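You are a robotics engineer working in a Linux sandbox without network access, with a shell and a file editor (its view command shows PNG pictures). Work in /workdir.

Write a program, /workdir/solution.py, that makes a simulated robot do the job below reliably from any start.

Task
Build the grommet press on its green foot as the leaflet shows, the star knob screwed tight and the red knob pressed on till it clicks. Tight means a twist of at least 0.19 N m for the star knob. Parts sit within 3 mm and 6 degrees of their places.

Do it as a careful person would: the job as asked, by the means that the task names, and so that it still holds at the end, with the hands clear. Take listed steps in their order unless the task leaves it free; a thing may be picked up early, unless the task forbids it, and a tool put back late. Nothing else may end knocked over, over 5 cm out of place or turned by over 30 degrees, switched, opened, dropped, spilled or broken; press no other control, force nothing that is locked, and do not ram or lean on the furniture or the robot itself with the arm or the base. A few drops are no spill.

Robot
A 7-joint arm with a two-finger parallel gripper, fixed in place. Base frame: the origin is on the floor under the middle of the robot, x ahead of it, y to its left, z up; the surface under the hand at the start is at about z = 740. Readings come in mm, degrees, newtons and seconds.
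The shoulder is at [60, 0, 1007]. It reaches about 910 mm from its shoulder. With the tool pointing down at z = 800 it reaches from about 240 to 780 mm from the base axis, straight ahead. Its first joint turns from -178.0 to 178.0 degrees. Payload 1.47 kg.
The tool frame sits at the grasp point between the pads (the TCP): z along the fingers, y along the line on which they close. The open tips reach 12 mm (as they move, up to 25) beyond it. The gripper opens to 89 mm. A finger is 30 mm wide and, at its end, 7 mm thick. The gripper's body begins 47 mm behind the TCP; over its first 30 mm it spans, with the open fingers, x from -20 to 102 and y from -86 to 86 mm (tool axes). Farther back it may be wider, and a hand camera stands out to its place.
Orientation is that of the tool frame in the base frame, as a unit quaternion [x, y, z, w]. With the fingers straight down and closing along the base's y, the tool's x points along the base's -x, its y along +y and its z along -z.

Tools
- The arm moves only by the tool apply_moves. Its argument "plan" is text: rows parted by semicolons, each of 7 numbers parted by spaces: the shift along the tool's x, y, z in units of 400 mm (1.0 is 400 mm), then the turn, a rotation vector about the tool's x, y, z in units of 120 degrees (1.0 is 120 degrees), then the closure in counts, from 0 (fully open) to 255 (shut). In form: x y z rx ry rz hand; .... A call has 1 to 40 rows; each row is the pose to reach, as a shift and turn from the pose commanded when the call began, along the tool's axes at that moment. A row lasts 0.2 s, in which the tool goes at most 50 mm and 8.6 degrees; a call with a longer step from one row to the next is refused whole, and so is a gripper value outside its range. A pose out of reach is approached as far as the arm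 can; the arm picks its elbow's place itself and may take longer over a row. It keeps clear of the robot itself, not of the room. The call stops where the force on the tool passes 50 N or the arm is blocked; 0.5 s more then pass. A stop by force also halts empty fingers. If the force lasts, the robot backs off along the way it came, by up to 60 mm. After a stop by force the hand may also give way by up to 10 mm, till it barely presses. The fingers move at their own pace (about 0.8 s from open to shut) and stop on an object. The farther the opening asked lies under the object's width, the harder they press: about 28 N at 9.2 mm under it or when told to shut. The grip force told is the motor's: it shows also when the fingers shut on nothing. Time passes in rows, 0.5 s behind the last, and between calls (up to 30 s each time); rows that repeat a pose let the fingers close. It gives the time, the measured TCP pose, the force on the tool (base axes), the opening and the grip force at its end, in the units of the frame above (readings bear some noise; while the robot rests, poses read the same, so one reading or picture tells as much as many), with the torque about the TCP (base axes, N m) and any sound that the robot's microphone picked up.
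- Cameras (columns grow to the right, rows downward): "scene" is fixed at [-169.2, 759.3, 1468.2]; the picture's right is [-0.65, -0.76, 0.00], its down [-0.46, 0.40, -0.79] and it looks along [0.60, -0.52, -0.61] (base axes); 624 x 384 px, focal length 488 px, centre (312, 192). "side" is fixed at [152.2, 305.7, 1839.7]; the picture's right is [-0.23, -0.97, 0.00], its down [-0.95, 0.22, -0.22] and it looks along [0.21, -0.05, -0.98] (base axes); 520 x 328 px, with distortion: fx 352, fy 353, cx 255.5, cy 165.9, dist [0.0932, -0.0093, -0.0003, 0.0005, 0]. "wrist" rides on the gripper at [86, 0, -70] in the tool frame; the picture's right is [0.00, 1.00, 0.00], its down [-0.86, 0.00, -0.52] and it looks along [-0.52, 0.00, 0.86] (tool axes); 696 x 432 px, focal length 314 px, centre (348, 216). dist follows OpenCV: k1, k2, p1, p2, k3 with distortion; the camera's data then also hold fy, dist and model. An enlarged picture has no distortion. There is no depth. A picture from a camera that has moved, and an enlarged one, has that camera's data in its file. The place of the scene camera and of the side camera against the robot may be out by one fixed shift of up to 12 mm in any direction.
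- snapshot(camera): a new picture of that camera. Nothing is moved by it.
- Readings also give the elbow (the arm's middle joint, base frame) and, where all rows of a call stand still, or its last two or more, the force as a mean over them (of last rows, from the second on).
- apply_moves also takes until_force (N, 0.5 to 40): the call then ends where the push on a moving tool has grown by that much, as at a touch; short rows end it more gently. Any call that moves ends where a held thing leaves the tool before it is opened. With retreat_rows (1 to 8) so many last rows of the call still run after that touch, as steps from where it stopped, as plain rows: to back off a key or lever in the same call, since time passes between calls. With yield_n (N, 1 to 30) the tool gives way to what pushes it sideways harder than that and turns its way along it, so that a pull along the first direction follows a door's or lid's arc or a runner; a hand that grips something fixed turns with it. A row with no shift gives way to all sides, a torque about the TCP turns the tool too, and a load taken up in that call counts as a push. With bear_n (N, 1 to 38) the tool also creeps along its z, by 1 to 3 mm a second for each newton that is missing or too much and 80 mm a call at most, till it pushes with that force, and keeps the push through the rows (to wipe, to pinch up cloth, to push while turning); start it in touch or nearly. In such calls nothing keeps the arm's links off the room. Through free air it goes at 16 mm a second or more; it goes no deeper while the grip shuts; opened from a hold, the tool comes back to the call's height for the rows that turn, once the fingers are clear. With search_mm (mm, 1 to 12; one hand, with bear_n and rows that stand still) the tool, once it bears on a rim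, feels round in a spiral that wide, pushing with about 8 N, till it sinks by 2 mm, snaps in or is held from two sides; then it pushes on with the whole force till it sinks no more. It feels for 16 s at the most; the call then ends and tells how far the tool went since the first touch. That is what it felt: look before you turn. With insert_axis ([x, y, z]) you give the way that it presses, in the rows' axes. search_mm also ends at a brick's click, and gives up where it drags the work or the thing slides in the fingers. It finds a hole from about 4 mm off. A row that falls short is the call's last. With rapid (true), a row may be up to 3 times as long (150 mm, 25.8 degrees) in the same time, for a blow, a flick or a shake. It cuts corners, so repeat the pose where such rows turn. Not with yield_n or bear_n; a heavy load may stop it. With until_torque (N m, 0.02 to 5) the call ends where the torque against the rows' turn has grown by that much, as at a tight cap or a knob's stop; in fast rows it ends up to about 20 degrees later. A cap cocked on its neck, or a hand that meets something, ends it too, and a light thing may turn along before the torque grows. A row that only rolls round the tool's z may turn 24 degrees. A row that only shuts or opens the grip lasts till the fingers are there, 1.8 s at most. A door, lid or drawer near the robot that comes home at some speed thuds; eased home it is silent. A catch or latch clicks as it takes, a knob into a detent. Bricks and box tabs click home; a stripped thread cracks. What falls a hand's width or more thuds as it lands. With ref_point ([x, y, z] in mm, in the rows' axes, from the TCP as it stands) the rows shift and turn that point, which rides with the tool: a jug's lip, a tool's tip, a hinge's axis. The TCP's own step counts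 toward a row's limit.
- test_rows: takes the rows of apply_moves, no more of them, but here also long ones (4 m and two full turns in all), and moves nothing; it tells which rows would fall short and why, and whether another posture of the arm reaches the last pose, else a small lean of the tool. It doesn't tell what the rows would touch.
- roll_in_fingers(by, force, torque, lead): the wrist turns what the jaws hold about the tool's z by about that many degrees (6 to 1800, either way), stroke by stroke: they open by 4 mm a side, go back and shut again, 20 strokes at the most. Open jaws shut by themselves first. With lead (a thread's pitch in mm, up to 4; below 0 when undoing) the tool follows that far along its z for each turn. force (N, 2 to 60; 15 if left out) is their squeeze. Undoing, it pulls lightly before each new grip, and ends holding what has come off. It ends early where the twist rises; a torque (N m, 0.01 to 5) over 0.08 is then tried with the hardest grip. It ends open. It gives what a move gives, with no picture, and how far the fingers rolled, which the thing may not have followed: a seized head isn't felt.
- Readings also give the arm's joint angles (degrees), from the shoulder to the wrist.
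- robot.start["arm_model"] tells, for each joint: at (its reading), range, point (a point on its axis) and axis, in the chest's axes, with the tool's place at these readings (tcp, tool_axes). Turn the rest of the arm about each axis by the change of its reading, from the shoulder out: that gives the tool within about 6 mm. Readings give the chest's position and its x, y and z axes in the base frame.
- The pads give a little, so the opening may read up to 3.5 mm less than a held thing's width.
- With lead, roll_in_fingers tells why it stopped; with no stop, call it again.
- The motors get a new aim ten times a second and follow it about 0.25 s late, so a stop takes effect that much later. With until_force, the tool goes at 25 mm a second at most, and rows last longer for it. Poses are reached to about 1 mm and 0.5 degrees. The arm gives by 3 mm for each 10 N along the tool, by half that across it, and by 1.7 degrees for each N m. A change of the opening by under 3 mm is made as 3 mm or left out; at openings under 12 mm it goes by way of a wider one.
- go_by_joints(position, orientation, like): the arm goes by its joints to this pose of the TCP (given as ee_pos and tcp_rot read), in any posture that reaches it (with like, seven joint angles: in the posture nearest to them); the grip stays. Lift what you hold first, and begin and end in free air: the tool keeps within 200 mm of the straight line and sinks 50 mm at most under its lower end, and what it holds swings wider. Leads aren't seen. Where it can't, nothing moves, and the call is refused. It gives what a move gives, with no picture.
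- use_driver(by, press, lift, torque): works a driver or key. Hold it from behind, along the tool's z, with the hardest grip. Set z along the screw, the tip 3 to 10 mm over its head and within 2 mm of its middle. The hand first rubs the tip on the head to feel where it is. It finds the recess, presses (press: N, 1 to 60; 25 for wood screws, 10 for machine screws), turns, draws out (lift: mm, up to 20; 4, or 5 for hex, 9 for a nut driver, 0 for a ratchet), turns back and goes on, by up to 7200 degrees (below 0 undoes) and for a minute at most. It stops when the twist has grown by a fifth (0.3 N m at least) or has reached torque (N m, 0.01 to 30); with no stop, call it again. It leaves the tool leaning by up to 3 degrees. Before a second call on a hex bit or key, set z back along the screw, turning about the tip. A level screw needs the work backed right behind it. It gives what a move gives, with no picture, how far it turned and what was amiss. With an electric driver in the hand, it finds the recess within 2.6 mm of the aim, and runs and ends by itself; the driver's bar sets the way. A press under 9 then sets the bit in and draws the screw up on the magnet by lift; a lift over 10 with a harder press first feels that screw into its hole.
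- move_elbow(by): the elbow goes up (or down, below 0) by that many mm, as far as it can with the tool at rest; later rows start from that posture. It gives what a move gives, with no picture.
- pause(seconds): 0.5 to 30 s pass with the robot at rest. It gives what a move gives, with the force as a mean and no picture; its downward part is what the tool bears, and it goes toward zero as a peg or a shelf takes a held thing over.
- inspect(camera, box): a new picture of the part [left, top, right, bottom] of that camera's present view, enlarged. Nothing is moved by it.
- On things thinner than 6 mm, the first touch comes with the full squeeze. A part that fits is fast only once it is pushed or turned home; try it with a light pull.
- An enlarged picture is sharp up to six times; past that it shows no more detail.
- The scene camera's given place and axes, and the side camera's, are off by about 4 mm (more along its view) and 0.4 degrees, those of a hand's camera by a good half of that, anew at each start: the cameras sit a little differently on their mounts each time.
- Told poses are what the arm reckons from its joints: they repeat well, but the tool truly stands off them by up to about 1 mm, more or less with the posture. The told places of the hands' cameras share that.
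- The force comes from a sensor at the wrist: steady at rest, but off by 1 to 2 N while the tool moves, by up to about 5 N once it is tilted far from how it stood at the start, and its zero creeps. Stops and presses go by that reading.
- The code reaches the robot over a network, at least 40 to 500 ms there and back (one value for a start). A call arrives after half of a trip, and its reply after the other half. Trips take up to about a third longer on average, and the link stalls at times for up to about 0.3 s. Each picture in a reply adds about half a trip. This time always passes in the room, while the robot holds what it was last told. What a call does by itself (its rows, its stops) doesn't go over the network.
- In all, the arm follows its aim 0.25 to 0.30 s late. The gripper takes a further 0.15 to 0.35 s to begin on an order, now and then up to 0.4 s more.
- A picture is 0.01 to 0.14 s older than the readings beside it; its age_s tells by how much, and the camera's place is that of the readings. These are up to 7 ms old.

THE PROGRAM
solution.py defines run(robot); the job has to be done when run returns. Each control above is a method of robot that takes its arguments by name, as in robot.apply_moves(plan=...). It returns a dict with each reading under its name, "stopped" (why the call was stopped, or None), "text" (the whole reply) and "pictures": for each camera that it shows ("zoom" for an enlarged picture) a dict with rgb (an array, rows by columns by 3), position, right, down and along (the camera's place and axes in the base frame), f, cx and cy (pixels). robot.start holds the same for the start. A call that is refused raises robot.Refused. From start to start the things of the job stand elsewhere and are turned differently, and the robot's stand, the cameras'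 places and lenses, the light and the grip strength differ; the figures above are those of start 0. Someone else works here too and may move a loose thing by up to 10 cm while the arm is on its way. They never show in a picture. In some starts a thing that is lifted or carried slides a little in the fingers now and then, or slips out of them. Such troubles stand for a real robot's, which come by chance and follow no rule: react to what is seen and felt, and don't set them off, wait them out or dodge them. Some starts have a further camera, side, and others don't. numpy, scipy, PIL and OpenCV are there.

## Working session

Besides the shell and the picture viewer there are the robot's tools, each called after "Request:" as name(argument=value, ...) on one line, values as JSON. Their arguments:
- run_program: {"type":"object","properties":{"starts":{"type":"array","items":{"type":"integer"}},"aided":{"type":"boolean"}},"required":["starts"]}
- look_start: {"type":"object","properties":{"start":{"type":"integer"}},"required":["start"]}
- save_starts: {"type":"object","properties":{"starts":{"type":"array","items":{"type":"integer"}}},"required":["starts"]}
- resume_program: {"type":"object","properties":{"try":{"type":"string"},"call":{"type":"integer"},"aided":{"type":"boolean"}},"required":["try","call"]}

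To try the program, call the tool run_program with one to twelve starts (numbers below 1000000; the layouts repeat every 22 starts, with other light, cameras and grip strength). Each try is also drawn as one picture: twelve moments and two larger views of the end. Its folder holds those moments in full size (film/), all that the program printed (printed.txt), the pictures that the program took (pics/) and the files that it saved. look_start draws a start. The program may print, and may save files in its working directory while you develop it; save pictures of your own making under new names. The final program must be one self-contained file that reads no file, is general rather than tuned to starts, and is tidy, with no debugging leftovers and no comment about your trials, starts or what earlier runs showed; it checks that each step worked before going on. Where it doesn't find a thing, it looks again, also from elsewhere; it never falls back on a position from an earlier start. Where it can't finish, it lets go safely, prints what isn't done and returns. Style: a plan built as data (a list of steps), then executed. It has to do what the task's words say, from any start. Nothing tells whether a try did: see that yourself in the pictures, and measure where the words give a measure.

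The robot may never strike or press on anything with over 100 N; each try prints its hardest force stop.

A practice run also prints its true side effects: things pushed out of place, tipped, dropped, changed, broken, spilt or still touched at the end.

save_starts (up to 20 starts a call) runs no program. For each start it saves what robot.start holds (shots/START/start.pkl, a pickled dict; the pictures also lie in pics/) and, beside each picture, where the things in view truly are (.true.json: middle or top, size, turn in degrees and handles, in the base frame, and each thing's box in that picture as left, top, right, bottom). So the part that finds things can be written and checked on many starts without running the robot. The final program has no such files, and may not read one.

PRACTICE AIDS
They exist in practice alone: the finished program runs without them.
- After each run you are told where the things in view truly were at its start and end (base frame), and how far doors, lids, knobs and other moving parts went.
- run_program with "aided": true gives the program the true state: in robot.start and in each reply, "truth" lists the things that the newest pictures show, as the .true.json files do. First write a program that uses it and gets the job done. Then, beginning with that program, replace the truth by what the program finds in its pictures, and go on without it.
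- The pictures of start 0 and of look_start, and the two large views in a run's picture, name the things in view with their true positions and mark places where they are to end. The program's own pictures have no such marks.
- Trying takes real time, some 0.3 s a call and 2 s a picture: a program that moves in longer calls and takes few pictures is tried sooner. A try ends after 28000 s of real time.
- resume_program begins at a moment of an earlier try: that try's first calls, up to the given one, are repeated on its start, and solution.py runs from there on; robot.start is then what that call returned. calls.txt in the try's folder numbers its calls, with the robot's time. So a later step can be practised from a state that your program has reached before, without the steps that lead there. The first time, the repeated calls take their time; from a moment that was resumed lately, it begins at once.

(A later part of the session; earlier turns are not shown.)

Request:
run_program(starts=[12,13,14,15,16,17,18,19,20,21])

```text
start 12: the program ran to its end; ended at 490 s after 187 calls; force stops 0; side effects: none; picture: runs/024_start12/film.png
truly, at the start (base frame, mm): brass die middle [682.0, 316.0, 776.0], turned -100.0 degrees; square riser middle [552.0, -51.0, 772.0], turned 132.0 degrees; press head middle [486.0, 195.0, 759.0], turned -77.0 degrees; return spring middle [667.0, 27.0, 755.0], turned -103.0 degrees; steel ram middle [693.0, 375.0, 796.0], turned -100.0 degrees; star knob middle [526.0, 64.0, 752.0], turned 4.0 degrees; palm knob middle [552.0, 358.0, 756.0], turned -11.0 degrees; die holder middle [688.0, 345.0, 758.0], turned -100.0 degrees
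truly, at the end (base frame, mm): brass die middle [620.0, 220.0, 772.0], turned -90.0 degrees; square riser middle [620.0, 140.0, 788.0], turned 180.0 degrees; press head middle [621.0, 180.0, 839.0], turned -91.0 degrees; return spring middle [622.0, 221.0, 868.0], turned -119.0 degrees; steel ram middle [621.0, 221.0, 852.0], turned -106.0 degrees; star knob middle [620.0, 140.0, 866.0], turned 32.0 degrees; palm knob middle [621.0, 221.0, 906.0], turned -27.0 degrees; light switch rocker middle [934.0, 250.0, 1193.0], turned to 7.0 degrees (shut -7.0, open 7.0); leaflet middle [844.0, 230.0, 873.0], turned -90.0 degrees; die holder middle [688.0, 345.0, 758.0], turned -100.0 degrees
truly, parts that move: light switch rocker turns from -7 (shut) to 7 (open) degrees: 7 at the start, 7 to 7 on the way, 7 at the end
The die is fitted.
The riser is fitted.
The head is fitted.
The star knob is fitted.
The spring is fitted.
The ram is fitted.
The red knob is fitted.
The press is built.

start 13: the program ran to its end; ended at 520 s after 185 calls; force stops 0; side effects: none; picture: runs/024_start13/film.png
truly, at the start (base frame, mm): brass die middle [461.0, 318.0, 776.0], turned -64.0 degrees; square riser middle [435.0, 131.0, 772.0], turned -165.0 degrees; press head middle [577.0, -108.0, 759.0], turned -150.0 degrees; return spring middle [544.0, 362.0, 755.0], turned 26.0 degrees; steel ram middle [434.0, 372.0, 796.0], turned -64.0 degrees; star knob middle [364.0, -14.0, 752.0], turned -117.0 degrees; palm knob middle [350.0, 258.0, 756.0], turned 117.0 degrees
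truly, at the end (base frame, mm): brass die middle [520.0, 170.0, 772.0], turned -91.0 degrees; square riser middle [520.0, 90.0, 788.0], turned 179.0 degrees; press head middle [521.0, 130.0, 839.0], turned -91.0 degrees; return spring middle [522.0, 171.0, 868.0], turned -5.0 degrees; steel ram middle [521.0, 170.0, 852.0], turned -90.0 degrees; star knob middle [520.0, 90.0, 866.0], turned -88.0 degrees; palm knob middle [522.0, 171.0, 906.0], turned 89.0 degrees; leaflet middle [708.0, 212.0, 873.0], turned -90.0 degrees; light switch rocker middle [834.0, 200.0, 1193.0], turned to 7.0 degrees (shut -7.0, open 7.0); die holder middle [447.0, 345.0, 758.0], turned -64.0 degrees
truly, parts that move: light switch rocker turns from -7 (shut) to 7 (open) degrees: 7 at the start, 7 to 7 on the way, 7 at the end
The die is fitted.
The riser is fitted.
The head is fitted.
The star knob is fitted.
The spring is fitted.
The ram is fitted.
The red knob is fitted.
The press is built.

start 14: the program ran to its end; ended at 582 s after 227 calls; force stops 0; side effects: none; picture: runs/024_start14/film.png
truly, at the start (base frame, mm): brass die middle [509.0, 340.0, 776.0], turned -74.0 degrees; square riser middle [491.0, -83.0, 772.0], turned 172.0 degrees; press head middle [652.0, -156.0, 759.0], turned -45.0 degrees; return spring middle [630.0, 321.0, 755.0], turned 133.0 degrees; steel ram middle [492.0, 397.0, 796.0], turned -74.0 degrees; star knob middle [501.0, -156.0, 752.0], turned 68.0 degrees; palm knob middle [439.0, 250.0, 756.0], turned 177.0 degrees; die holder middle [500.0, 369.0, 758.0], turned -74.0 degrees
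truly, at the end (base frame, mm): brass die middle [570.0, 170.0, 772.0], turned -93.0 degrees; square riser middle [570.0, 90.0, 788.0], turned 179.0 degrees; press head middle [571.0, 130.0, 839.0], turned -91.0 degrees; return spring middle [572.0, 170.0, 868.0], turned 90.0 degrees; steel ram middle [571.0, 170.0, 852.0], turned -105.0 degrees; star knob middle [570.0, 90.0, 866.0], turned 32.0 degrees; palm knob middle [571.0, 171.0, 906.0], turned 162.0 degrees; leaflet middle [792.0, 167.0, 873.0], turned -89.0 degrees; die holder middle [500.0, 369.0, 758.0], turned -74.0 degrees
The die is fitted.
The riser is fitted.
The head is fitted.
Trouble: the part slipped out of the fingers.
The star knob is fitted.
The spring is fitted.
The ram is fitted.
The red knob is fitted.
The press is built.

start 15: the program ran to its end; ended at 491 s after 190 calls; force stops 0; side effects: none; picture: runs/024_start15/film.png
truly, at the start (base frame, mm): brass die middle [617.0, 364.0, 776.0], turned -55.0 degrees; square riser middle [455.0, -174.0, 772.0], turned 64.0 degrees; press head middle [441.0, 129.0, 759.0], turned -101.0 degrees; return spring middle [489.0, 445.0, 755.0], turned 104.0 degrees; steel ram middle [583.0, 413.0, 796.0], turned -55.0 degrees; star knob middle [515.0, -32.0, 752.0], turned 134.0 degrees; palm knob middle [445.0, 288.0, 756.0], turned -39.0 degrees; leaflet middle [786.0, 215.0, 873.0], turned -88.0 degrees
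truly, at the end (base frame, mm): brass die middle [570.0, 220.0, 772.0], turned 30.0 degrees; square riser middle [570.0, 140.0, 788.0], turned 89.0 degrees; press head middle [570.0, 180.0, 839.0], turned -91.0 degrees; return spring middle [571.0, 221.0, 868.0], turned 87.0 degrees; steel ram middle [571.0, 220.0, 852.0], turned -61.0 degrees; star knob middle [570.0, 140.0, 866.0], turned 153.0 degrees; palm knob middle [571.0, 221.0, 906.0], turned -39.0 degrees; leaflet middle [786.0, 215.0, 873.0], turned -88.0 degrees; light switch rocker middle [884.0, 250.0, 1193.0], turned to 7.0 degrees (shut -7.0, open 7.0); die holder middle [600.0, 389.0, 758.0], turned -55.0 degrees
truly, parts that move: light switch rocker turns from -7 (shut) to 7 (open) degrees: 7 at the start, 7 to 7 on the way, 7 at the end
The die is fitted.
The riser is fitted.
The head is fitted.
The star knob is fitted.
The spring is fitted.
The ram is fitted.
The red knob is fitted.
The press is built.

start 16: the program ran to its end; ended at 501 s after 187 calls; force stops 0; side effects: none; picture: runs/024_start16/film.png
truly, at the start (base frame, mm): brass die middle [516.0, 415.0, 776.0], turned -101.0 degrees; square riser middle [486.0, 12.0, 772.0], turned 39.0 degrees; press head middle [387.0, -159.0, 759.0], turned 144.0 degrees; return spring middle [418.0, 404.0, 755.0], turned 57.0 degrees; steel ram middle [528.0, 473.0, 796.0], turned -101.0 degrees; star knob middle [560.0, -103.0, 752.0], turned 162.0 degrees; palm knob middle [388.0, 341.0, 756.0], turned -88.0 degrees
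truly, at the end (base frame, mm): brass die middle [520.0, 220.0, 772.0], turned -90.0 degrees; square riser middle [520.0, 140.0, 788.0], turned -1.0 degrees; press head middle [521.0, 180.0, 839.0], turned -91.0 degrees; return spring middle [522.0, 221.0, 868.0], turned 29.0 degrees; steel ram middle [521.0, 220.0, 852.0], turned -136.0 degrees; star knob middle [520.0, 140.0, 866.0], turned -148.0 degrees; palm knob middle [521.0, 221.0, 906.0], turned -104.0 degrees; leaflet middle [715.0, 292.0, 873.0], turned -96.0 degrees; die holder middle [522.0, 443.0, 758.0], turned -101.0 degrees
The die is fitted.
The riser is fitted.
The head is fitted.
The star knob is fitted.
The spring is fitted.
The ram is fitted.
The red knob is fitted.
The press is built.

start 17: the program ran to its end; ended at 491 s after 186 calls; force stops 0; side effects: none; picture: runs/024_start17/film.png
truly, at the start (base frame, mm): brass die middle [590.0, 280.0, 776.0], turned -88.0 degrees; square riser middle [487.0, -25.0, 772.0], turned -44.0 degrees; press head middle [633.0, -127.0, 759.0], turned 70.0 degrees; return spring middle [505.0, 173.0, 755.0], turned -126.0 degrees; steel ram middle [588.0, 339.0, 796.0], turned -88.0 degrees; star knob middle [600.0, 4.0, 752.0], turned -155.0 degrees; palm knob middle [553.0, 94.0, 756.0], turned -87.0 degrees
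truly, at the end (base frame, mm): brass die middle [670.0, 170.0, 772.0], turned -91.0 degrees; square riser middle [670.0, 90.0, 788.0], turned -1.0 degrees; press head middle [670.0, 130.0, 839.0], turned -91.0 degrees; return spring middle [672.0, 171.0, 868.0], turned -127.0 degrees; steel ram middle [671.0, 171.0, 852.0], turned -105.0 degrees; star knob middle [670.0, 90.0, 866.0], turned 153.0 degrees; palm knob middle [671.0, 171.0, 906.0], turned -118.0 degrees; leaflet middle [833.0, 262.0, 873.0], turned -86.0 degrees; light switch rocker middle [984.0, 200.0, 1193.0], turned to 7.0 degrees (shut -7.0, open 7.0); die holder middle [589.0, 309.0, 758.0], turned -88.0 degrees
truly, parts that move: light switch rocker turns from -7 (shut) to 7 (open) degrees: 7 at the start, 7 to 7 on the way, 7 at the end
The die is fitted.
The riser is fitted.
The head is fitted.
The star knob is fitted.
The spring is fitted.
The ram is fitted.
The red knob is fitted.
The press is built.

start 18: the program ran to its end; ended at 560 s after 193 calls; force stops 0; side effects: none; picture: runs/024_start18/film.png
truly, at the start (base frame, mm): brass die middle [654.0, 340.0, 776.0], turned -73.0 degrees; square riser middle [528.0, -17.0, 772.0], turned 110.0 degrees; press head middle [529.0, -120.0, 759.0], turned -42.0 degrees; return spring middle [537.0, 291.0, 755.0], turned -128.0 degrees; steel ram middle [636.0, 397.0, 796.0], turned -73.0 degrees; star knob middle [655.0, -38.0, 752.0], turned 155.0 degrees; palm knob middle [526.0, 398.0, 756.0], turned 141.0 degrees
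truly, at the end (base frame, mm): brass die middle [620.0, 170.0, 772.0], turned -90.0 degrees; square riser middle [620.0, 90.0, 788.0], turned 90.0 degrees; press head middle [621.0, 130.0, 839.0], turned -91.0 degrees; return spring middle [622.0, 171.0, 868.0], turned -141.0 degrees; steel ram middle [621.0, 170.0, 852.0], turned -90.0 degrees; star knob middle [620.0, 90.0, 866.0], turned -148.0 degrees; palm knob middle [621.0, 171.0, 906.0], turned 111.0 degrees; leaflet middle [827.0, 236.0, 873.0], turned -91.0 degrees; light switch rocker middle [934.0, 200.0, 1193.0], turned to 7.0 degrees (shut -7.0, open 7.0); die holder middle [645.0, 368.0, 758.0], turned -72.0 degrees
truly, parts that move: light switch rocker turns from -7 (shut) to 7 (open) degrees: 7 at the start, 7 to 7 on the way, 7 at the end
The die is fitted.
The riser is fitted.
The head is fitted.
The star knob is fitted.
The spring is fitted.
The ram is fitted.
The red knob is fitted.
The press is built.

start 19: the program ran to its end; ended at 2482 s after 1215 calls; force stops 20, the hardest at 73 N; side effects: none; picture: runs/024_start19/film.png
truly, at the start (base frame, mm): brass die middle [576.0, 406.0, 776.0], turned -71.0 degrees; square riser middle [418.0, 72.0, 772.0], turned -16.0 degrees; press head middle [514.0, -56.0, 759.0], turned 103.0 degrees; return spring middle [445.0, 165.0, 755.0], turned -134.0 degrees; steel ram middle [556.0, 462.0, 796.0], turned -71.0 degrees; star knob middle [402.0, -140.0, 752.0], turned -81.0 degrees; palm knob middle [434.0, 548.0, 756.0], turned -103.0 degrees
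truly, at the end (base frame, mm): brass die middle [520.0, 220.0, 772.0], turned -138.0 degrees; square riser middle [520.0, 140.0, 788.0], turned 0.0 degrees; press head middle [520.0, 180.0, 839.0], turned -90.0 degrees; return spring middle [445.0, 165.0, 755.0], turned -134.0 degrees; steel ram middle [556.0, 462.0, 796.0], turned -71.0 degrees; star knob middle [520.0, 140.0, 866.0], turned -22.0 degrees; palm knob middle [434.0, 548.0, 756.0], turned -103.0 degrees; leaflet middle [732.0, 182.0, 873.0], turned -90.0 degrees; die holder middle [566.0, 434.0, 758.0], turned -71.0 degrees
e tool passed its limit at 58 N (the readings are from after the stop); the commanded pose is now the measured one.
Trouble: the arm stopped on its way: stopped in row 3: the force on the tool passed its limit at 62 N (the readings are from after the stop); the commanded pose is now the measured one.
Trouble: the arm stopped on its way: stopped in row 3: the force on the tool passed its limit at 64 N (the readings are from after the stop); the commanded pose is now the measured one.
Trouble: the arm stopped on its way: stopped in row 3: the force on the tool passed its limit at 63 N (the readings are from after the stop); the commanded pose is now the measured one.
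Trouble: the arm stopped on its way: stopped in row 3: the force on the tool passed its limit at 56 N (the readings are from after the stop); the commanded pose is now the measured one.
Trouble: the part slipped out of the fingers.
Trouble: the part slipped out of the fingers.
Trouble: the arm stopped on its way: stopped in row 3: the force on the tool passed its limit at 73 N (the readings are from after the stop); the commanded pose is now the measured one.
Trouble: the arm stopped on its way: stopped in row 3: the force on the tool passed its limit at 72 N (the readings are from after the stop); the commanded pose is now the measured one.
Trouble: the arm stopped on its way: stopped in row 3: the force on the tool passed its limit at 62 N (the readings are from after the stop); the commanded pose is now the measured one.
Trouble: the arm stopped on its way: stopped in row 3: the force on the tool passed its limit at 56 N (the readings are from after the stop); the commanded pose is now the measured one.
Trouble: the arm stopped on its way: stopped in row 3: the force on the tool passed its limit at 65 N (the readings are from after the stop); the commanded pose is now the measured one.
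Trouble: the arm stopped on its way: stopped in row 3: the force on the tool passed its limit at 56 N (the readings are from after the stop); the commanded pose is now the measured one.
Trouble: the arm stopped on its way: stopped in row 3: the force on the tool passed its limit at 64 N (the readings are from after the stop); the commanded pose is now the measured one.
Trouble: the arm stopped on its way: stopped in row 3: the force on the tool passed its limit at 56 N (the readings are from after the stop); the commanded pose is now the measured one.
Not done: the star knob, the spring, the ram, the red knob.

start 20: the program ran to its end; ended at 632 s after 219 calls; force stops 0; side effects: none; picture: runs/024_start20/film.png
truly, at the start (base frame, mm): brass die middle [463.0, 395.0, 776.0], turned -117.0 degrees; square riser middle [309.0, 191.0, 772.0], turned 19.0 degrees; press head middle [329.0, -104.0, 759.0], turned 84.0 degrees; return spring middle [633.0, 502.0, 755.0], turned 28.0 degrees; steel ram middle [490.0, 448.0, 796.0], turned -117.0 degrees; star knob middle [457.0, 112.0, 752.0], turned -39.0 degrees; palm knob middle [432.0, 532.0, 756.0], turned -16.0 degrees; die holder middle [477.0, 421.0, 758.0], turned -117.0 degrees; leaflet middle [660.0, 234.0, 873.0], turned -94.0 degrees
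truly, at the end (base frame, mm): brass die middle [470.0, 270.0, 772.0], turned -91.0 degrees; square riser middle [470.0, 190.0, 788.0], turned 0.0 degrees; press head middle [471.0, 230.0, 839.0], turned -91.0 degrees; return spring middle [472.0, 270.0, 868.0], turned 71.0 degrees; steel ram middle [472.0, 270.0, 852.0], turned -136.0 degrees; star knob middle [470.0, 190.0, 866.0], turned 32.0 degrees; palm knob middle [472.0, 271.0, 906.0], turned -45.0 degrees; leaflet middle [660.0, 234.0, 873.0], turned -94.0 degrees; die holder middle [477.0, 421.0, 758.0], turned -117.0 degrees
The die is fitted.
The riser is fitted.
The head is fitted.
Trouble: the star knob isn't where it was seen.
The star knob is fitted.
The spring is fitted.
The ram is fitted.
The red knob is fitted.
The press is built.

start 21: the program ran to its end; ended at 646 s after 221 calls; force stops 0; side effects: none; picture: runs/024_start21/film.png
truly, at the start (base frame, mm): brass die middle [618.0, 456.0, 776.0], turned -107.0 degrees; square riser middle [481.0, 422.0, 772.0], turned 170.0 degrees; press head middle [618.0, 14.0, 759.0], turned -158.0 degrees; return spring middle [554.0, 421.0, 755.0], turned 20.0 degrees; steel ram middle [635.0, 513.0, 796.0], turned -107.0 degrees; star knob middle [583.0, -145.0, 752.0], turned -61.0 degrees; palm knob middle [503.0, 549.0, 756.0], turned 30.0 degrees
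truly, at the end (base frame, mm): brass die middle [620.0, 270.0, 772.0], turned -60.0 degrees; square riser middle [620.0, 190.0, 788.0], turned 90.0 degrees; press head middle [620.0, 230.0, 839.0], turned -91.0 degrees; return spring middle [622.0, 271.0, 868.0], turned 7.0 degrees; steel ram middle [621.0, 271.0, 852.0], turned -121.0 degrees; star knob middle [620.0, 190.0, 866.0], turned -27.0 degrees; palm knob middle [621.0, 271.0, 906.0], turned 14.0 degrees; leaflet middle [806.0, 339.0, 873.0], turned -84.0 degrees; light switch rocker middle [934.0, 300.0, 1193.0], turned to 7.0 degrees (shut -7.0, open 7.0); die holder middle [626.0, 484.0, 758.0], turned -107.0 degrees
truly, parts that move: light switch rocker turns from -7 (shut) to 7 (open) degrees: 7 at the start, 7 to 7 on the way, 7 at the end
The die is fitted.
The riser is fitted.
The head is fitted.
The star knob is fitted.
Trouble: the spring isn't where it was seen.
The spring is fitted.
The ram is fitted.
The red knob is fitted.
The press is built.
```

```bash
cd /workdir; cat runs/024_start19/printed.txt | head -80; wc -l runs/024_start19/calls.txt; ls runs/024_start19 runs/024_start19/pics | head -80
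```

```text
Trouble: the part slipped out of the fingers.
Trouble: the part slipped out of the fingers.
Trouble: the part slipped out of the fingers.
The die is fitted.
The riser is fitted.
Trouble: the head sits askew in the fingers.
Trouble: the part slipped out of the fingers.
The head is fitted.
Trouble: the star knob isn't on its seat.
Trouble: the arm stopped on its way: stopped in row 3: the force on the tool passed its limit at 68 N (the readings are from after the stop); the commanded pose is now the measured one.
Trouble: the arm stopped on its way: stopped in row 3: the force on the tool passed its limit at 50 N (the readings are from after the stop); the commanded pose is now the measured one.
Trouble: the arm stopped on its way: stopped in row 3: the force on the tool passed its limit at 50 N (the readings are from after the stop); the commanded pose is now the measured one.
Trouble: the part slipped out of the fingers.
Trouble: the arm stopped on its way: stopped in row 3: the force on the tool passed its limit at 59 N (the readings are from after the stop); the commanded pose is now the measured one.
Trouble: the arm stopped on its way: stopped in row 3: the force on the tool passed its limit at 54 N (the readings are from after the stop); the commanded pose is now the measured one.
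Trouble: the arm stopped on its way: stopped in row 3: the force on the tool passed its limit at 59 N (the readings are from after the stop); the commanded pose is now the measured one.
Trouble: the arm stopped on its way: stopped in row 3: the force on the tool passed its limit at 62 N (the readings are from after the stop); the commanded pose is now the measured one.
Trouble: the arm stopped on its way: stopped in row 3: the force on the tool passed its limit at 58 N (the readings are from after the stop); the commanded pose is now the measured one.
Trouble: the arm stopped on its way: stopped in row 3: the force on the tool passed its limit at 62 N (the readings are from after the stop); the commanded pose is now the measured one.
Trouble: the arm stopped on its way: stopped in row 3: the force on the tool passed its limit at 64 N (the readings are from after the stop); the commanded pose is now the measured one.
Trouble: the arm stopped on its way: stopped in row 3: the force on the tool passed its limit at 63 N (the readings are from after the stop); the commanded pose is now the measured one.
Trouble: the arm stopped on its way: stopped in row 3: the force on the tool passed its limit at 56 N (the readings are from after the stop); the commanded pose is now the measured one.
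Trouble: the part slipped out of the fingers.
Trouble: the part slipped out of the fingers.
Trouble: the arm stopped on its way: stopped in row 3: the force on the tool passed its limit at 73 N (the readings are from after the stop); the commanded pose is now the measured one.
Trouble: the arm stopped on its way: stopped in row 3: the force on the tool passed its limit at 72 N (the readings are from after the stop); the commanded pose is now the measured one.
Trouble: the arm stopped on its way: stopped in row 3: the force on the tool passed its limit at 62 N (the readings are from after the stop); the commanded pose is now the measured one.
Trouble: the arm stopped on its way: stopped in row 3: the force on the tool passed its limit at 56 N (the readings are from after the stop); the commanded pose is now the measured one.
Trouble: the arm stopped on its way: stopped in row 3: the force on the tool passed its limit at 65 N (the readings are from after the stop); the commanded pose is now the measured one.
Trouble: the arm stopped on its way: stopped in row 3: the force on the tool passed its limit at 56 N (the readings are from after the stop); the commanded pose is now the measured one.
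Trouble: the arm stopped on its way: stopped in row 3: the force on the tool passed its limit at 64 N (the readings are from after the stop); the commanded pose is now the measured one.
Trouble: the arm stopped on its way: stopped in row 3: the force on the tool passed its limit at 56 N (the readings are from after the stop); the commanded pose is now the measured one.
Not done: the star knob, the spring, the ram, the red knob.
1215 runs/024_start19/calls.txt
runs/024_start19:
calls.txt
film
film.png
pics
printed.txt
solution.py

runs/024_start19/pics:
000_scene.json
000_scene.png
000_side.json
000_side.png
000_wrist.json
000_wrist.png
001_wrist.json
001_wrist.png
002_wrist.json
002_wrist.png
003_scene.json
003_scene.png
007_wrist.json
007_wrist.png
008_zoom.json
008_zoom.png
011_zoom.json
011_zoom.png
015_zoom.json
015_zoom.png
019_zoom.json
019_zoom.png
022_zoom.json
022_zoom.png
032_wrist.json
032_wrist.png
036_wrist.json
036_wrist.png
041_wrist.json
041_wrist.png
045_wrist.json
045_wrist.png
050_zoom.json
050_zoom.png
054_zoom.json
054_zoom.png
068_wrist.json
068_wrist.png
072_wrist.json
072_wrist.png
076_wrist.json
076_wrist.png
080_wrist.json
080_wrist.png
083_zoom.json
083_zoom.png
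087_zoom.json
087_zoom.png
090_zoom.json
090_zoom.png
094_zoom.json
094_zoom.png
097_zoom.json
097_zoom.png
1000_wrist.json
1000_wrist.png
1003_wrist.json
1003_wrist.png
1007_wrist.json
1007_wrist.png
1010_wrist.json
1010_wrist.png
1013_zoom.json
1013_zoom.png
1016_zoom.json
1016_zoom.png
1019_zoom.json
1019_zoom.png
101_zoom.json
101_zoom.png
1023_zoom.json
```

```bash
cd /workdir/dev; cat src/60_build*; cat src/40_arm*
```

```text
# ---------------------------------------------------------------- handling parts

class Handler:
    """Picks parts up, carries them and puts them down."""

    def __init__(self, robot):
        self.arm = Arm(robot)
        self.bench = Bench(self.arm, Eye(self.arm))
        self.planner = Planner(self.arm, self.bench)
        self.poses = self.bench.poses
        self.part = self.grasp = None

    @property
    def hold(self):
        return self.grasp.hold

    @property
    def held(self):
        """The pose of the part in the hand."""
        return self.arm.pose @ inverse(self.hold)

    def travel(self, goal):
        if self.part is None:
            self.arm.move(*self.planner.way(goal), step=45.0)
        else:
            self.arm.move(*self.planner.way(goal, self.part, self.hold), step=25.0)

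    def measure(self, part, reach):
        """Corrects the pose of a resting part from a close picture."""
        view = self.bench.look_closely(part, self.poses[part], reach + 5)
        pose = slid(part, self.poses[part], [view], reach)
        score = edge_score(part, pose, [view])
        note("measure", part.name, pose[:3, 3], yaw_of(pose), "moved", (pose - self.poses[part])[:3, 3], "score", score, keep(view, (part, pose)))
        if score < 0.35:
            raise Trouble(f"the {part.name} isn't where it was seen")
        self.poses[part] = pose
        return pose

    def take(self, part, grasp):
        """Goes to a part and closes the fingers on it."""
        arm, rise = self.arm, rise_over(part, grasp.pose, grasp.pose @ grasp.hold)
        note("grasp", part.name, grasp.merit, "roll", arm.roll(grasp.pose @ grasp.hold), arm.roll(grasp.place @ grasp.hold), "lean", lean_of(grasp.pose @ grasp.hold), lean_of(grasp.place @ grasp.hold), "bend", arm.bend(grasp.pose @ grasp.hold), arm.bend(grasp.place @ grasp.hold), "tilt", tilt_of(grasp.pose), tilt_of(grasp.place), "hold", grasp.hold[:3, 3], "width", grasp.width, grasp.opening, "slack", arm.slack(grasp.pose @ grasp.hold))
        arm.grip(grasp.opening)
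        self.travel(raised(grasp.pose @ grasp.hold, rise))
        tool = part.twin_like(self.measure(part, 7), grasp.pose) @ grasp.hold
        self.planner.failed.append(tool)
        arm.lower(tool, rise - 9, rise - 18)
        if arm.feel(tool, 5) and arm.pose[2, 3] > tool[2, 3] + 2:
            raise Trouble(f"the fingers met something beside the {part.name}")
        pose = self.measure(part, 2)
        width = arm.grip(0)
        planned = part.twin_like(pose, grasp.pose) @ grasp.hold
        miss = inverse(planned) @ arm.pose
        note("width", width, "miss", miss[:3, 3], turn_of(miss), state(arm))
        if abs(width - grasp.width) > 3:
            raise Trouble(f"the fingers didn't close on the {part.name}")
        self.planner.failed.pop()
        hold = inverse(pose) @ planned @ frame(miss[:3, 3] * (X + Z), turn_of(miss) * Y)
        place = part.twin_like(grasp.place, grasp.place @ grasp.hold @ inverse(hold))
        self.part, self.grasp = part, grasp._replace(hold=hold, place=place)

    def pick(self, part, grasp):
        """Takes a part and draws it straight up, off its ground or out of its pocket."""
        self.take(part, grasp)
        height = self.poses[part][2, 3] - TABLE
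        sunk = max(0, HOLDER.height - height) if part in POCKETS and height > 3 else 0
        if self.arm.feel(raised(self.arm.pose, sunk + 8), 25):
            raise Trouble(f"the {part.name} didn't come free")

    def check_hold(self):
        """Measures how the part sits in the fingers, where it may have slid down and swung."""
        part, pose, tool = self.part, self.held, self.arm.pose
        view = self.bench.look_closely(part, raised(pose, -3), 10)
        view.others = []
        across = unit(tool[:3, 1] * (X + Y))
        axes = np.column_stack([np.cross(across, UP), across, UP])
        shape = part.about(apply(self.hold, (0, 0, Hand.tip(self.arm.opening) - 6)))
        spread = (0.4, 0.4, 0.7, 0.2, 0.5, 0.5 if part.yaws(pose) else 0)
        swung = search(shape, raised(pose, -8), [view], (9, 0, 12, 0, 50, 0), 1.5, axes)
        found = [fitted(shape, pose, [view], (0, 0.5, 1.5, 0, 0, 0), 0.5, axes, spread),
                 fitted(shape, raised(pose, -6), [view], (0, 0.5, 7, 0, 0, 0), 0.5, axes, spread),
                 fitted(shape, raised(pose, -4), [view], (4, 0, 7, 0, 8, 0), 0.7, axes, spread),
                 fitted(shape, swung, [view], (2, 0.5, 2, 0, 3, 0), 0.6, axes, spread)]
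        scores = [edge_score(part, pose, [view]) for pose in found]
        best = found[np.argmax(scores - np.array([0, 0.03, 0.12, 0.15]))]
        note("in hand", part.name, [np.append((apply(p, shape.middle) - apply(pose, shape.middle)) @ axes, turn_of(p @ inverse(pose)) @ across) for p in found], scores, keep(view, (part, best)))
        if max(scores) > 0.35:
            self.grasp = self.grasp._replace(hold=inverse(best) @ tool)
        if max(scores) <= 0.35 or np.linalg.norm(turn_of(best @ inverse(pose))) > 9:
            raise Trouble(f"the {part.name} sits askew in the fingers")

    def release(self):
        part, pose, opening = self.part, self.held, self.grasp.opening
        self.part = self.grasp = None
        self.arm.grip(opening)
        self.arm.feel(raised(self.arm.pose, rise_over(part, pose, self.arm.pose)), 8)

    def put_down(self, place, checked=True):
        self.travel(raised(place @ self.hold, 22))
        if checked:
            self.check_hold()
            self.arm.lower(place @ self.hold, 12, 5)
        self.arm.feel(raised(place @ self.hold, -5), 4, step=2.0)
        note("put down", self.part.name, (self.held - place)[:3, 3], apply(place, self.part.middle), state(self.arm))
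        self.poses[self.part] = place
        self.release()

    def relay(self, part):
        """Takes a part to a free spot, and turns it as near to upright as one grasp allows."""
        grasp = self.planner.relay(part)
        if grasp:
            self.pick(part, grasp)
            self.put_down(self.grasp.place)
        else:
            self.drag(part)

    def drag(self, part):
        """Draws a part that is hemmed in some way into the open, and sees where it has come to lie."""
        arm, (start, end) = self.arm, self.planner.stroke(part)
        shift = (end - start)[:3, 3]
        arm.grip(0)
        self.travel(raised(start, 50))
        self.measure(part, 5)
        arm.lower(start, 25, 14, 6)
        if arm.feel(raised(start, -7), 2.5, step=1.0):
            note("drag", (arm.pose - start)[:3, 3], shift, state(arm))
            arm.wipe(shift)
            note("dragged", (arm.pose - start)[:3, 3], state(arm), arm.reading["stopped"])
        arm.feel(raised(arm.pose, 40), 12, step=2.0)
        middle = apply(self.poses.pop(part), part.middle) + 0.75 * shift
        self.poses[part] = settled(part, self.bench.look_round(part, middle, 25), middle, self.bench.grounds(middle))
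        note("lies", apply(self.poses[part], part.middle) - middle + 0.75 * shift, tilt_of(self.poses[part]))

    def stand_back(self, height=230):
        """Takes the empty hand up to this height over the table, clear of everything."""
        arm = self.arm
        if arm.pose[2, 3] < TABLE + height - 15:
            arm.feel(arm.within_reach(raised(arm.pose, 30), 0), 12)
            with suppress(Trouble):
                self.travel(arm.within_reach(tool_pose((*arm.pose[:2, 3], TABLE + height), yaw_and_lean(arm.pose)[0])))
        arm.untwist()

    def let_go(self):
        """Puts down whatever the hand still holds, and stands back."""
        arm = self.arm
        try:
            if self.part is not None and arm.grip(0) > 6 and not arm.feel(raised(arm.pose, 20), 25):
                self.poses[self.part] = self.held
                self.put_down(self.planner.refuge(self.part, self.hold, self.grasp.opening), checked=False)
        except Trouble as trouble:
            print(f"While putting a part down: {trouble}.")
            if self.part is not None and arm.grip(0) > 6:
                arm.feel(raised(arm.pose, -195), 4)
        self.part = self.grasp = None
        if arm.closure == 255 and arm.opening > 6:
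            arm.grip(arm.opening + 10)
        self.stand_back(340)
        arm.grip(Hand.WIDEST)


# ---------------------------------------------------------------- building

# `at`: the part's place on the thing that takes it; `depth`: how far it slides in; `left`: how much of that is left
# to `finish`; `push`: the force to slide it with; `floor`: how far down the seated part the fingers may reach;
# `lean`: how far the tool may lean meanwhile.
Step = namedtuple("Step", "part onto at depth left push floor lean finish")


class Builder(Handler):
    """Fits the parts, step by step."""

    HOVER, SEATED, TRIES = 24.0, 2.5, 24

    def __init__(self, robot):
        super().__init__(robot)
        self.done = 0

    def seat(self, step):
        seat = self.poses[step.onto] @ frame(step.at)
        return Goal(step.part.twins(seat), seat[2, 3] + step.floor, step.lean, 0.5)

    def socket(self, step):
        return self.seat(step).poses[0], step.depth

    def check_target(self, step, seat):
        """The seat, corrected by a picture of the thing that takes the part."""
        onto, pose = step.onto.about((0, 0, 17)), self.poses[step.onto]
        self.poses[self.part] = self.held
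        view = self.bench.look_at(step.onto, seat[:3, 3] + min(step.depth, 60) * UP, 70 if step.onto is FOOT else 50)
        view.cover(self.part, self.held)
        spread = (0.7, 0.7, 0.4, 0, 0, 0.5 if onto.period else 0)
        found = refine(onto, pose, [view], spread, (1.8, 1.2, 0.8, 0.5, 0.35, 0.25))
        score = edge_score(onto, found, [view])
        note("target", onto.name, (found @ inverse(pose) @ seat - seat)[:3, 3], yaw_of(found) - yaw_of(pose), score, keep(view, (onto, found)))
        return found @ inverse(pose) @ seat if score > 0.35 else seat

    def bring(self, step):
        """Carries the part over its seat and lines it up there; gives the seat."""
        self.travel(raised(self.grasp.place @ self.hold, step.depth + self.HOVER))
        self.check_hold()
        seat = self.check_target(step, self.grasp.place)
        self.arm.lower(seat @ self.hold, step.depth + 14, step.depth + 5)
        return seat

    def insert(self, step, seat):
        """Slides the part down to its seat, feeling round for the way where it catches on a rim."""
        arm, aim = self.arm, raised(seat @ self.hold, step.left - 4)
        for _ in range(5):
            before = arm.pose[2, 3]
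            arm.feel(aim, step.push)
            note("inserted", (inverse(seat) @ self.held)[:3, 3], turn_of(inverse(seat) @ self.held), state(arm), (arm.reading["stopped"] or "")[:40], arm.reading.get("heard"))
            if (self.held - seat)[2, 3] < step.left + self.SEATED:
                return
            if before - arm.pose[2, 3] < 2:
                arm.grope()
                note("groped", (inverse(seat) @ self.held)[:3, 3], arm.reading["stopped"])
            aim = raised(arm.pose, aim[2, 3] - arm.pose[2, 3])
        raise Trouble(f"the {step.part.name} didn't go on")

    def screw(self, step):
        """Turns the star knob down its thread until it is tight."""
        if self.part is None:
            grasp = self.planner.grasp(STAR, self.poses[STAR], GRIPS[STAR][:1], self.seat(step))
            if grasp is None:
                raise Trouble("there's no room to turn the star knob")
            self.take(STAR, grasp)
        for _ in range(5):
            stopped = self.arm.call("roll_in_fingers", by=1440, force=20, torque=0.3, lead=1.5)
            note("screw", state(self.arm), extra(self.arm.reading))
            if stopped:
                break
        self.release()
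        if "torque asked for" not in (stopped or ""):
            raise Trouble("the star knob didn't come tight")

    def click(self, _step):
        """Presses on the red knob with the shut fingertips until it snaps."""
        arm = self.arm
        if self.part is not None:
            self.release()
        top = apply(self.poses[PALM], (0, 0, PALM.height + Hand.tip(0)))
        pressing = tool_pose(top, yaw_and_lean(arm.pose)[0] if abs(arm.roll(arm.pose)) < 60 else arm.bearing(top))
        self.travel(raised(pressing, 25))
        arm.grip(0)
        arm.lower(pressing, 12, 6)
        for force in (28, 34, 40, 40):
            if "snap" not in arm.heard:
                arm.feel(raised(arm.pose, -38), force, step=1.0)
                note("click", force, (arm.pose - pressing)[:3, 3], state(arm), arm.reading.get("heard"), (arm.reading["stopped"] or "")[:40])
        arm.move(raised(pressing, 25))
        arm.grip(60)
        if "snap" not in arm.heard:
            raise Trouble("the red knob didn't click")

    def check_seat(self, step):
        """Makes sure from a picture that the part sits where it should."""
        part = step.part
        seat = part.twin_like(self.seat(step).poses[0], self.poses[part])
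        view = self.bench.look_closely(part, seat, 12)
        pose = perched(part, seat, 10, [view])
        score = edge_score(part, pose, [view])
        note("seated", part.name, (inverse(seat) @ pose)[:3, 3], turn_of(inverse(seat) @ pose), score, keep(view, (part, pose)))
        if score < 0.35 or not self.is_on(step, pose, 0):
            raise Trouble(f"the {part.name} isn't on its seat")
        self.poses[part] = seat @ frame(turn=turn_of(inverse(seat) @ pose) * Z)

    def is_on(self, step, pose, short):
        """Whether a part at this pose is on its seat, or short of it by no more than so much."""
        gap = inverse(step.part.twin_like(self.seat(step).poses[0], pose)) @ pose
        return np.hypot(*gap[:2, 3]) < 2.5 and -4.5 < gap[2, 3] < short + 3.2 and np.linalg.norm(turn_of(gap)) < 5

    def advance(self, step):
        """Fits a part, or else moves it to where it can be taken for fitting; tells whether it is fitted."""
        part = step.part
        if part not in self.poses:
            raise Trouble(f"the {part.name} wasn't found")
        if not self.is_placed(step):
            self.arm.heard = ""
            grasp = self.planner.grasp(part, self.poses[part], GRIPS[part][:1], self.seat(step))
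            if grasp is None:
                self.relay(part)
                return False
            self.pick(part, grasp)
            seat = self.bring(step)
            self.insert(step, seat)
            self.poses[part] = seat
            if not step.finish:
                self.release()
        elif not step.finish:
            return True
        if step.finish:
            step.finish(self, step)
        self.check_seat(step)
        return True

    def is_placed(self, step):
        return step.part in self.poses and self.is_on(step, self.poses[step.part], step.left)

    def recover(self, plan):
        """Frees the hand and finds the parts again; goes a step back if the last one was knocked off a shallow seat."""
        step, last = plan[self.done], plan[self.done - 1]
        self.let_go()
        chart = self.bench.take_stock([later.part for later in plan[self.done:]], self.socket(step))
        if self.done and last.depth < 10 and not self.is_placed(step):
            self.poses.pop(last.part)
            self.done -= 1
            self.bench.locate(last.part, chart, [self.socket(last)])

    def build(self, plan):
        """Works through the steps until all are done or one has had too many tries; a search counts as three."""
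        tries, lost = [0] * len(plan), False
        while self.done < len(plan) and tries[self.done] < self.TRIES:
            tries[self.done] += 1 if plan[self.done].part in self.poses else 3
            try:
                if FOOT not in self.poses:
                    self.bench.calibrate(self.bench.find_foot())
                    self.arm.untwist()
                if LEAFLET not in self.poses:
                    self.bench.survey()
                elif lost:
                    self.recover(plan)
                lost, step = False, plan[self.done]
                self.stand_back()
                note("==", step.part.name, state(self.arm), dump(self))
                if self.advance(step):
                    print(f"The {step.part.name} is fitted.")
                    self.done += 1
            except Trouble as trouble:
                print(f"Trouble: {trouble}.")
                note("TROUBLE", trouble, state(self.arm))
                lost = True


PLAN = (Step(DIE, FOOT, (THROAT, 0, 18), depth=14, left=0, push=16, floor=15.8, lean=12, finish=None),
        Step(RISER, FOOT, (0, 0, 16), depth=114, left=0, push=14, floor=48, lean=3, finish=None),
        Step(HEAD, FOOT, (0, 0, 80), depth=50, left=0, push=12, floor=6, lean=12, finish=None),
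        Step(STAR, FOOT, (0, 0, 114), depth=16, left=9, push=10, floor=6, lean=3, finish=Builder.screw),
        Step(SPRING, HEAD, (THROAT, 0, 34), depth=5, left=0, push=6, floor=8, lean=22, finish=None),
        Step(RAM, HEAD, (THROAT, 0, -18), depth=82, left=0, push=10, floor=60, lean=22, finish=None),
        Step(PALM, RAM, (0, 0, 87.5), depth=14.5, left=2, push=4, floor=4, lean=22, finish=Builder.click))


# ---------------------------------------------------------------- the arm

class Trouble(Exception):
    """A step didn't work out."""


def tool_pose(at, yaw, lean=(0, 0, 0)):
    """The tool pointing down with its camera on the side `yaw`, then leant by a level rotation vector."""
    return frame(at, lean) @ frame(turn=(0, 0, yaw)) @ frame(turn=(180, 0, 0))


def yaw_and_lean(pose):
    axis = np.cross(-UP, pose[:3, 2])
    lean = unit(axis) * np.degrees(np.arctan2(np.linalg.norm(axis), -pose[2, 2]))
    return yaw_of(frame(turn=-lean) @ pose), lean


def blend(start, end, share):
    change = inverse(start) @ end
    return start @ frame(share * change[:3, 3], share * turn_of(change))


class Arm:
    """Moves the tool by poses in the base frame, and knows what it can reach."""

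    ROLL_LIMIT = 172.0

    def __init__(self, robot):
        self.robot, self.reading, self.closure, self.heard = robot, robot.start, 0, ""
        model = robot.start["arm_model"]
        points, along = np.array(model["point"]), np.array(model["axis"][6])
        self.shoulder = points[1] + robot.start["chest position"]
        self.upper_arm, self.forearm = np.linalg.norm(points[3] - points[1]), np.linalg.norm(points[5] - points[3])
        self.crank = np.arccos(abs(unit(points[5] - points[3]) @ model["axis"][4]))
        self.hand_length = (model["tcp"] - points[5]) @ along
        self.wrist_offset = np.linalg.norm(np.cross(model["tcp"] - points[5], along))

    @property
    def pose(self):
        return frame(self.reading["ee_pos"], Rotation.from_quat(self.reading["tcp_rot"]).as_rotvec(degrees=True))

    @property
    def opening(self):
        return self.reading["opening"]

    def bearing(self, point):
        return np.degrees(np.arctan2(*(point - self.shoulder)[1::-1]))

    def roll(self, pose):
        """The tool's yaw against the arm's bearing, which the last joint has to give."""
        return wrap(yaw_and_lean(pose)[0] - self.bearing(pose[:3, 3] - self.hand_length * pose[:3, 2]))

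    def wrist(self, pose):
        """The way from the shoulder to the wrist at this pose."""
        way = pose[:3, 3] - self.hand_length * pose[:3, 2] - self.shoulder
        return way - self.wrist_offset * unit(way - (way @ pose[:3, 2]) * pose[:3, 2])

    def slack(self, pose):
        """How far the arm is from being stretched, or from being folded, at this pose."""
        way = self.wrist(pose)
        return min(self.upper_arm + self.forearm - np.linalg.norm(way), np.hypot(*way[:2]) - 115)

    def bend(self, pose):
        """About how far the wrist keeps from flipping over at this pose, with the elbow up."""
        way = self.wrist(pose)
        far, ahead = np.linalg.norm(way), unit(way * (X + Y))
        cosine = (far ** 2 + self.forearm ** 2 - self.upper_arm ** 2) / (2 * far * self.forearm)
        slope = np.arcsin(way[2] / far) - np.arccos(min(cosine, 1)) - self.crank
        down, aside = np.arcsin([np.sin(slope) * ahead - np.cos(slope) * UP, np.cross(UP, ahead)] @ pose[:3, 2])
        return np.degrees(down + 0.4 * abs(aside))

    def within_reach(self, pose, slack=15.0):
        """The pose, drawn level towards the shoulder as far as it needs to be."""
        while self.slack(pose) < slack and np.hypot(*(pose[:3, 3] - self.shoulder)[:2]) > 400:
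            pose = shifted(pose, 4 * unit((self.shoulder - pose[:3, 3]) * [1, 1, 0]))
        return pose

    def sweep(self, start, end):
        """Poses from start to end that turn the way round which the last joint allows."""
        first = self.roll(start)
        if np.allclose(start, self.pose):
            joint = -self.reading["joint angles"][6]
            first = joint + wrap(first - joint)
        leans = yaw_and_lean(start)[1], yaw_and_lean(end)[1]
        turn = self.roll(end) - first
        far = np.linalg.norm(end[:3, 3] - start[:3, 3])
        count = int(max(far / 20, abs(turn) / 7, np.linalg.norm(leans[1] - leans[0]) / 5)) + 1
        poses = []
        for share in np.arange(1, count) / count:
            at, lean = start[:3, 3] + share * (end[:3, 3] - start[:3, 3]), leans[0] + share * (leans[1] - leans[0])
            flange = at - self.hand_length * tool_pose(at, 0, lean)[:3, 2]
            poses.append(self.within_reach(tool_pose(at, first + share * turn + self.bearing(flange), lean), 8))
        return poses + [end]

    def plan(self, poses):
        """The rows that take the tool through these poses."""
        changes = [inverse(self.pose) @ pose for pose in poses]
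        return "; ".join(" ".join(f"{value:.6f}" for value in (*change[:3, 3] / 400, *turn_of(change) / 120))
                         + f" {self.closure}" for change in changes)

    def call(self, control, **arguments):
        """Uses a control of the robot; gives the reason why it stopped, if it did."""
        try:
            self.reading = getattr(self.robot, control)(**arguments)
        except self.robot.Refused as refusal:
            raise Trouble(f"the robot refused a move: {refusal}") from None
        self.heard += f" {self.reading.get('heard', '')}"
        if "left the tool" in (self.reading["stopped"] or ""):
            raise Trouble("the part slipped out of the fingers")
        return self.reading["stopped"]

    def steps(self, poses, step, turn):
        """The way through the poses, cut into rows of at most `step` mm and `turn` degrees."""
        rows, last = [], self.pose
        for pose in poses:
            change = inverse(last) @ pose
            count = int(max(np.linalg.norm(change[:3, 3]) / step, np.linalg.norm(turn_of(change)) / turn)) + 1
            rows += [blend(last, pose, (index + 1) / count) for index in range(count)]
            last = pose
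        return rows

    def move(self, *poses, step=40.0):
        """Goes through the poses in free air, and makes up for it if it ends off the last one."""
        for way in (poses, poses[-1:]):
            self.follow(self.steps(way, step, 8.0), step)
            miss = inverse(poses[-1]) @ self.pose
            if np.linalg.norm(miss[:3, 3]) < 12 and np.linalg.norm(turn_of(miss)) < 4:
                return
        raise Trouble("the arm didn't reach its pose")

    def follow(self, rows, step):
        while rows:
            turns = [np.linalg.norm(turn_of(inverse(self.pose) @ row)) for row in rows[:38]]
            count = next((index for index, turn in enumerate(turns) if turn > 165), len(turns))
            now, rows = rows[:count], rows[count:]
            stopped = self.call("apply_moves", plan=self.plan(now + now[-1:]))
            if stopped:
                raise Trouble(f"the arm stopped on its way: {stopped}")
            if rows:
                rows = self.steps(rows, step + 5, 8.4)

    def untwist(self):
        """Goes up and restores the arm's posture, if the elbow has wandered aside or the wrist has flipped."""
        joints = self.reading["joint angles"]
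        if abs(joints[2]) > 35 or abs(joints[4]) > 100 or joints[5] < 0:
            bearing = self.bearing(self.pose[:3, 3])
            pose = tool_pose(apply(standing(*self.shoulder[:2], bearing), (420, 0, 340)), bearing)
            with suppress(Trouble):
                self.move(self.within_reach(raised(self.pose, max(0, pose[2, 3] - self.pose[2, 3]))))
                self.move(*self.sweep(self.pose, pose))
            self.call("go_by_joints", position=pose[:3, 3].tolist(), like=[bearing, 0, 0, 100, 0, 90, 0],
                      orientation=Rotation.from_matrix(pose[:3, :3]).as_quat().tolist())

    def lower(self, pose, *heights):
        """Comes down over a pose in stages, each of which corrects what the last fell short by."""
        for height in heights:
            self.move(raised(pose, height), step=15.0)

    def feel(self, pose, force, step=5.0):
        """Goes slowly towards the pose; tells whether it met something first."""
        return bool(self.call("apply_moves", plan=self.plan(self.steps([pose], step, 2.0)[:40]), until_force=force))

    def grope(self):
        """Bears down on a rim and feels round for the hole."""
        self.call("apply_moves", plan=self.plan([self.pose] * 3), bear_n=10, search_mm=4,
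                  insert_axis=(-UP @ self.pose[:3, :3]).tolist())

    def wipe(self, shift):
        """Moves sideways while it bears down lightly."""
        self.call("apply_moves", plan=self.plan(self.steps([shifted(self.pose, shift)], 2.0, 2.0)), bear_n=4)

    def grip(self, opening):
        """Drives the fingers to an opening; 0 shuts them on what lies between them."""
        self.closure = int(round(255 * (1 - np.clip(opening / Hand.WIDEST, 0, 1))))
        self.call("apply_moves", plan=self.plan([self.pose] * 3))
        return self.opening
```

```bash
cd /workdir; grep -n roll_in runs/024_start19/calls.txt | cut -c1-300; sed -n 1,5p runs/024_start19/calls.txt | cut -c1-300; cat dev/final.sh dev/build.sh dev/main1.py dev/resume.py
```

```text
402:402 961.4 s roll_in_fingers
403:403 1027.0 s roll_in_fingers
404:404 1052.8 s roll_in_fingers
1 0.1 s snapshot
2 0.3 s snapshot
3 0.5 s snapshot
4 2.1 s apply_moves
5 7.0 s apply_moves
#!/bin/sh
cd /workdir/dev; cat src/[1-8]*.py main1.py | grep -v '^ *note(' | python3 -c "
import sys; s=sys.stdin.read().replace('\ndef run(robot)','\n\n\ndef run(robot)').rstrip()+'\n'
import re; print(re.sub(r'\n{4,}','\n\n\n',s),end='')" > ../solution.py; cd /tmp && python3 -c "
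import sys; sys.path.insert(0,'/workdir'); import solution" && rm -rf /workdir/__pycache__
#!/bin/sh
cd /workdir/dev; cat src/[1-8]*.py note.py ${1:-main1.py} > ../solution.py; cd /tmp && python3 -c "
import sys; sys.path.insert(0,'/workdir'); import solution" && rm -rf /workdir/__pycache__
def run(robot):
    builder = Builder(robot)
    builder.build(PLAN)
    try:
        builder.let_go()
    except Trouble as trouble:
        print(f"While standing back: {trouble}.")
    left = [step.part.name for step in PLAN[builder.done:]]
    print(f"Not done: the {', the '.join(left)}." if left else "The press is built.")
# usage: resume.py RUN p [main]  -> builds solution.py that goes on from dump p of that run; prints the call to resume at
import sys,pickle,subprocess,numpy as np
run,p=sys.argv[1],int(sys.argv[2]); d=pickle.load(open(f'/workdir/runs/{run}/poses.pkl','rb'))[p]
src=open(sys.argv[3] if len(sys.argv)>3 else 'main1.py').read()
lit=repr({k:(v.tolist() if isinstance(v,np.ndarray) else v) for k,v in d.items()})
src=src.replace("    builder.build(PLAN)\n",f"""    d = {lit}
    names = {{s.name: s for s in globals().values() if isinstance(s, Shape)}}
    builder.poses.update({{names[n]: np.array(p) for n, p in d.items() if n in names}})
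    builder.bench.eye.mount, builder.done = np.array(d['mount']), d['done']
    builder.arm.grip(88)
    builder.build(PLAN)
""")
open('exp5.py','w').write(src); subprocess.run(['./build.sh','exp5.py'])
calls=[l.split() for l in open(f'/workdir/runs/{run}/calls.txt') if l.split() and l.split()[0].isdigit()]
print('call',[c[0] for c in calls if float(c[1])<=d['clock']+0.06][-1],'done',d['done'])
```

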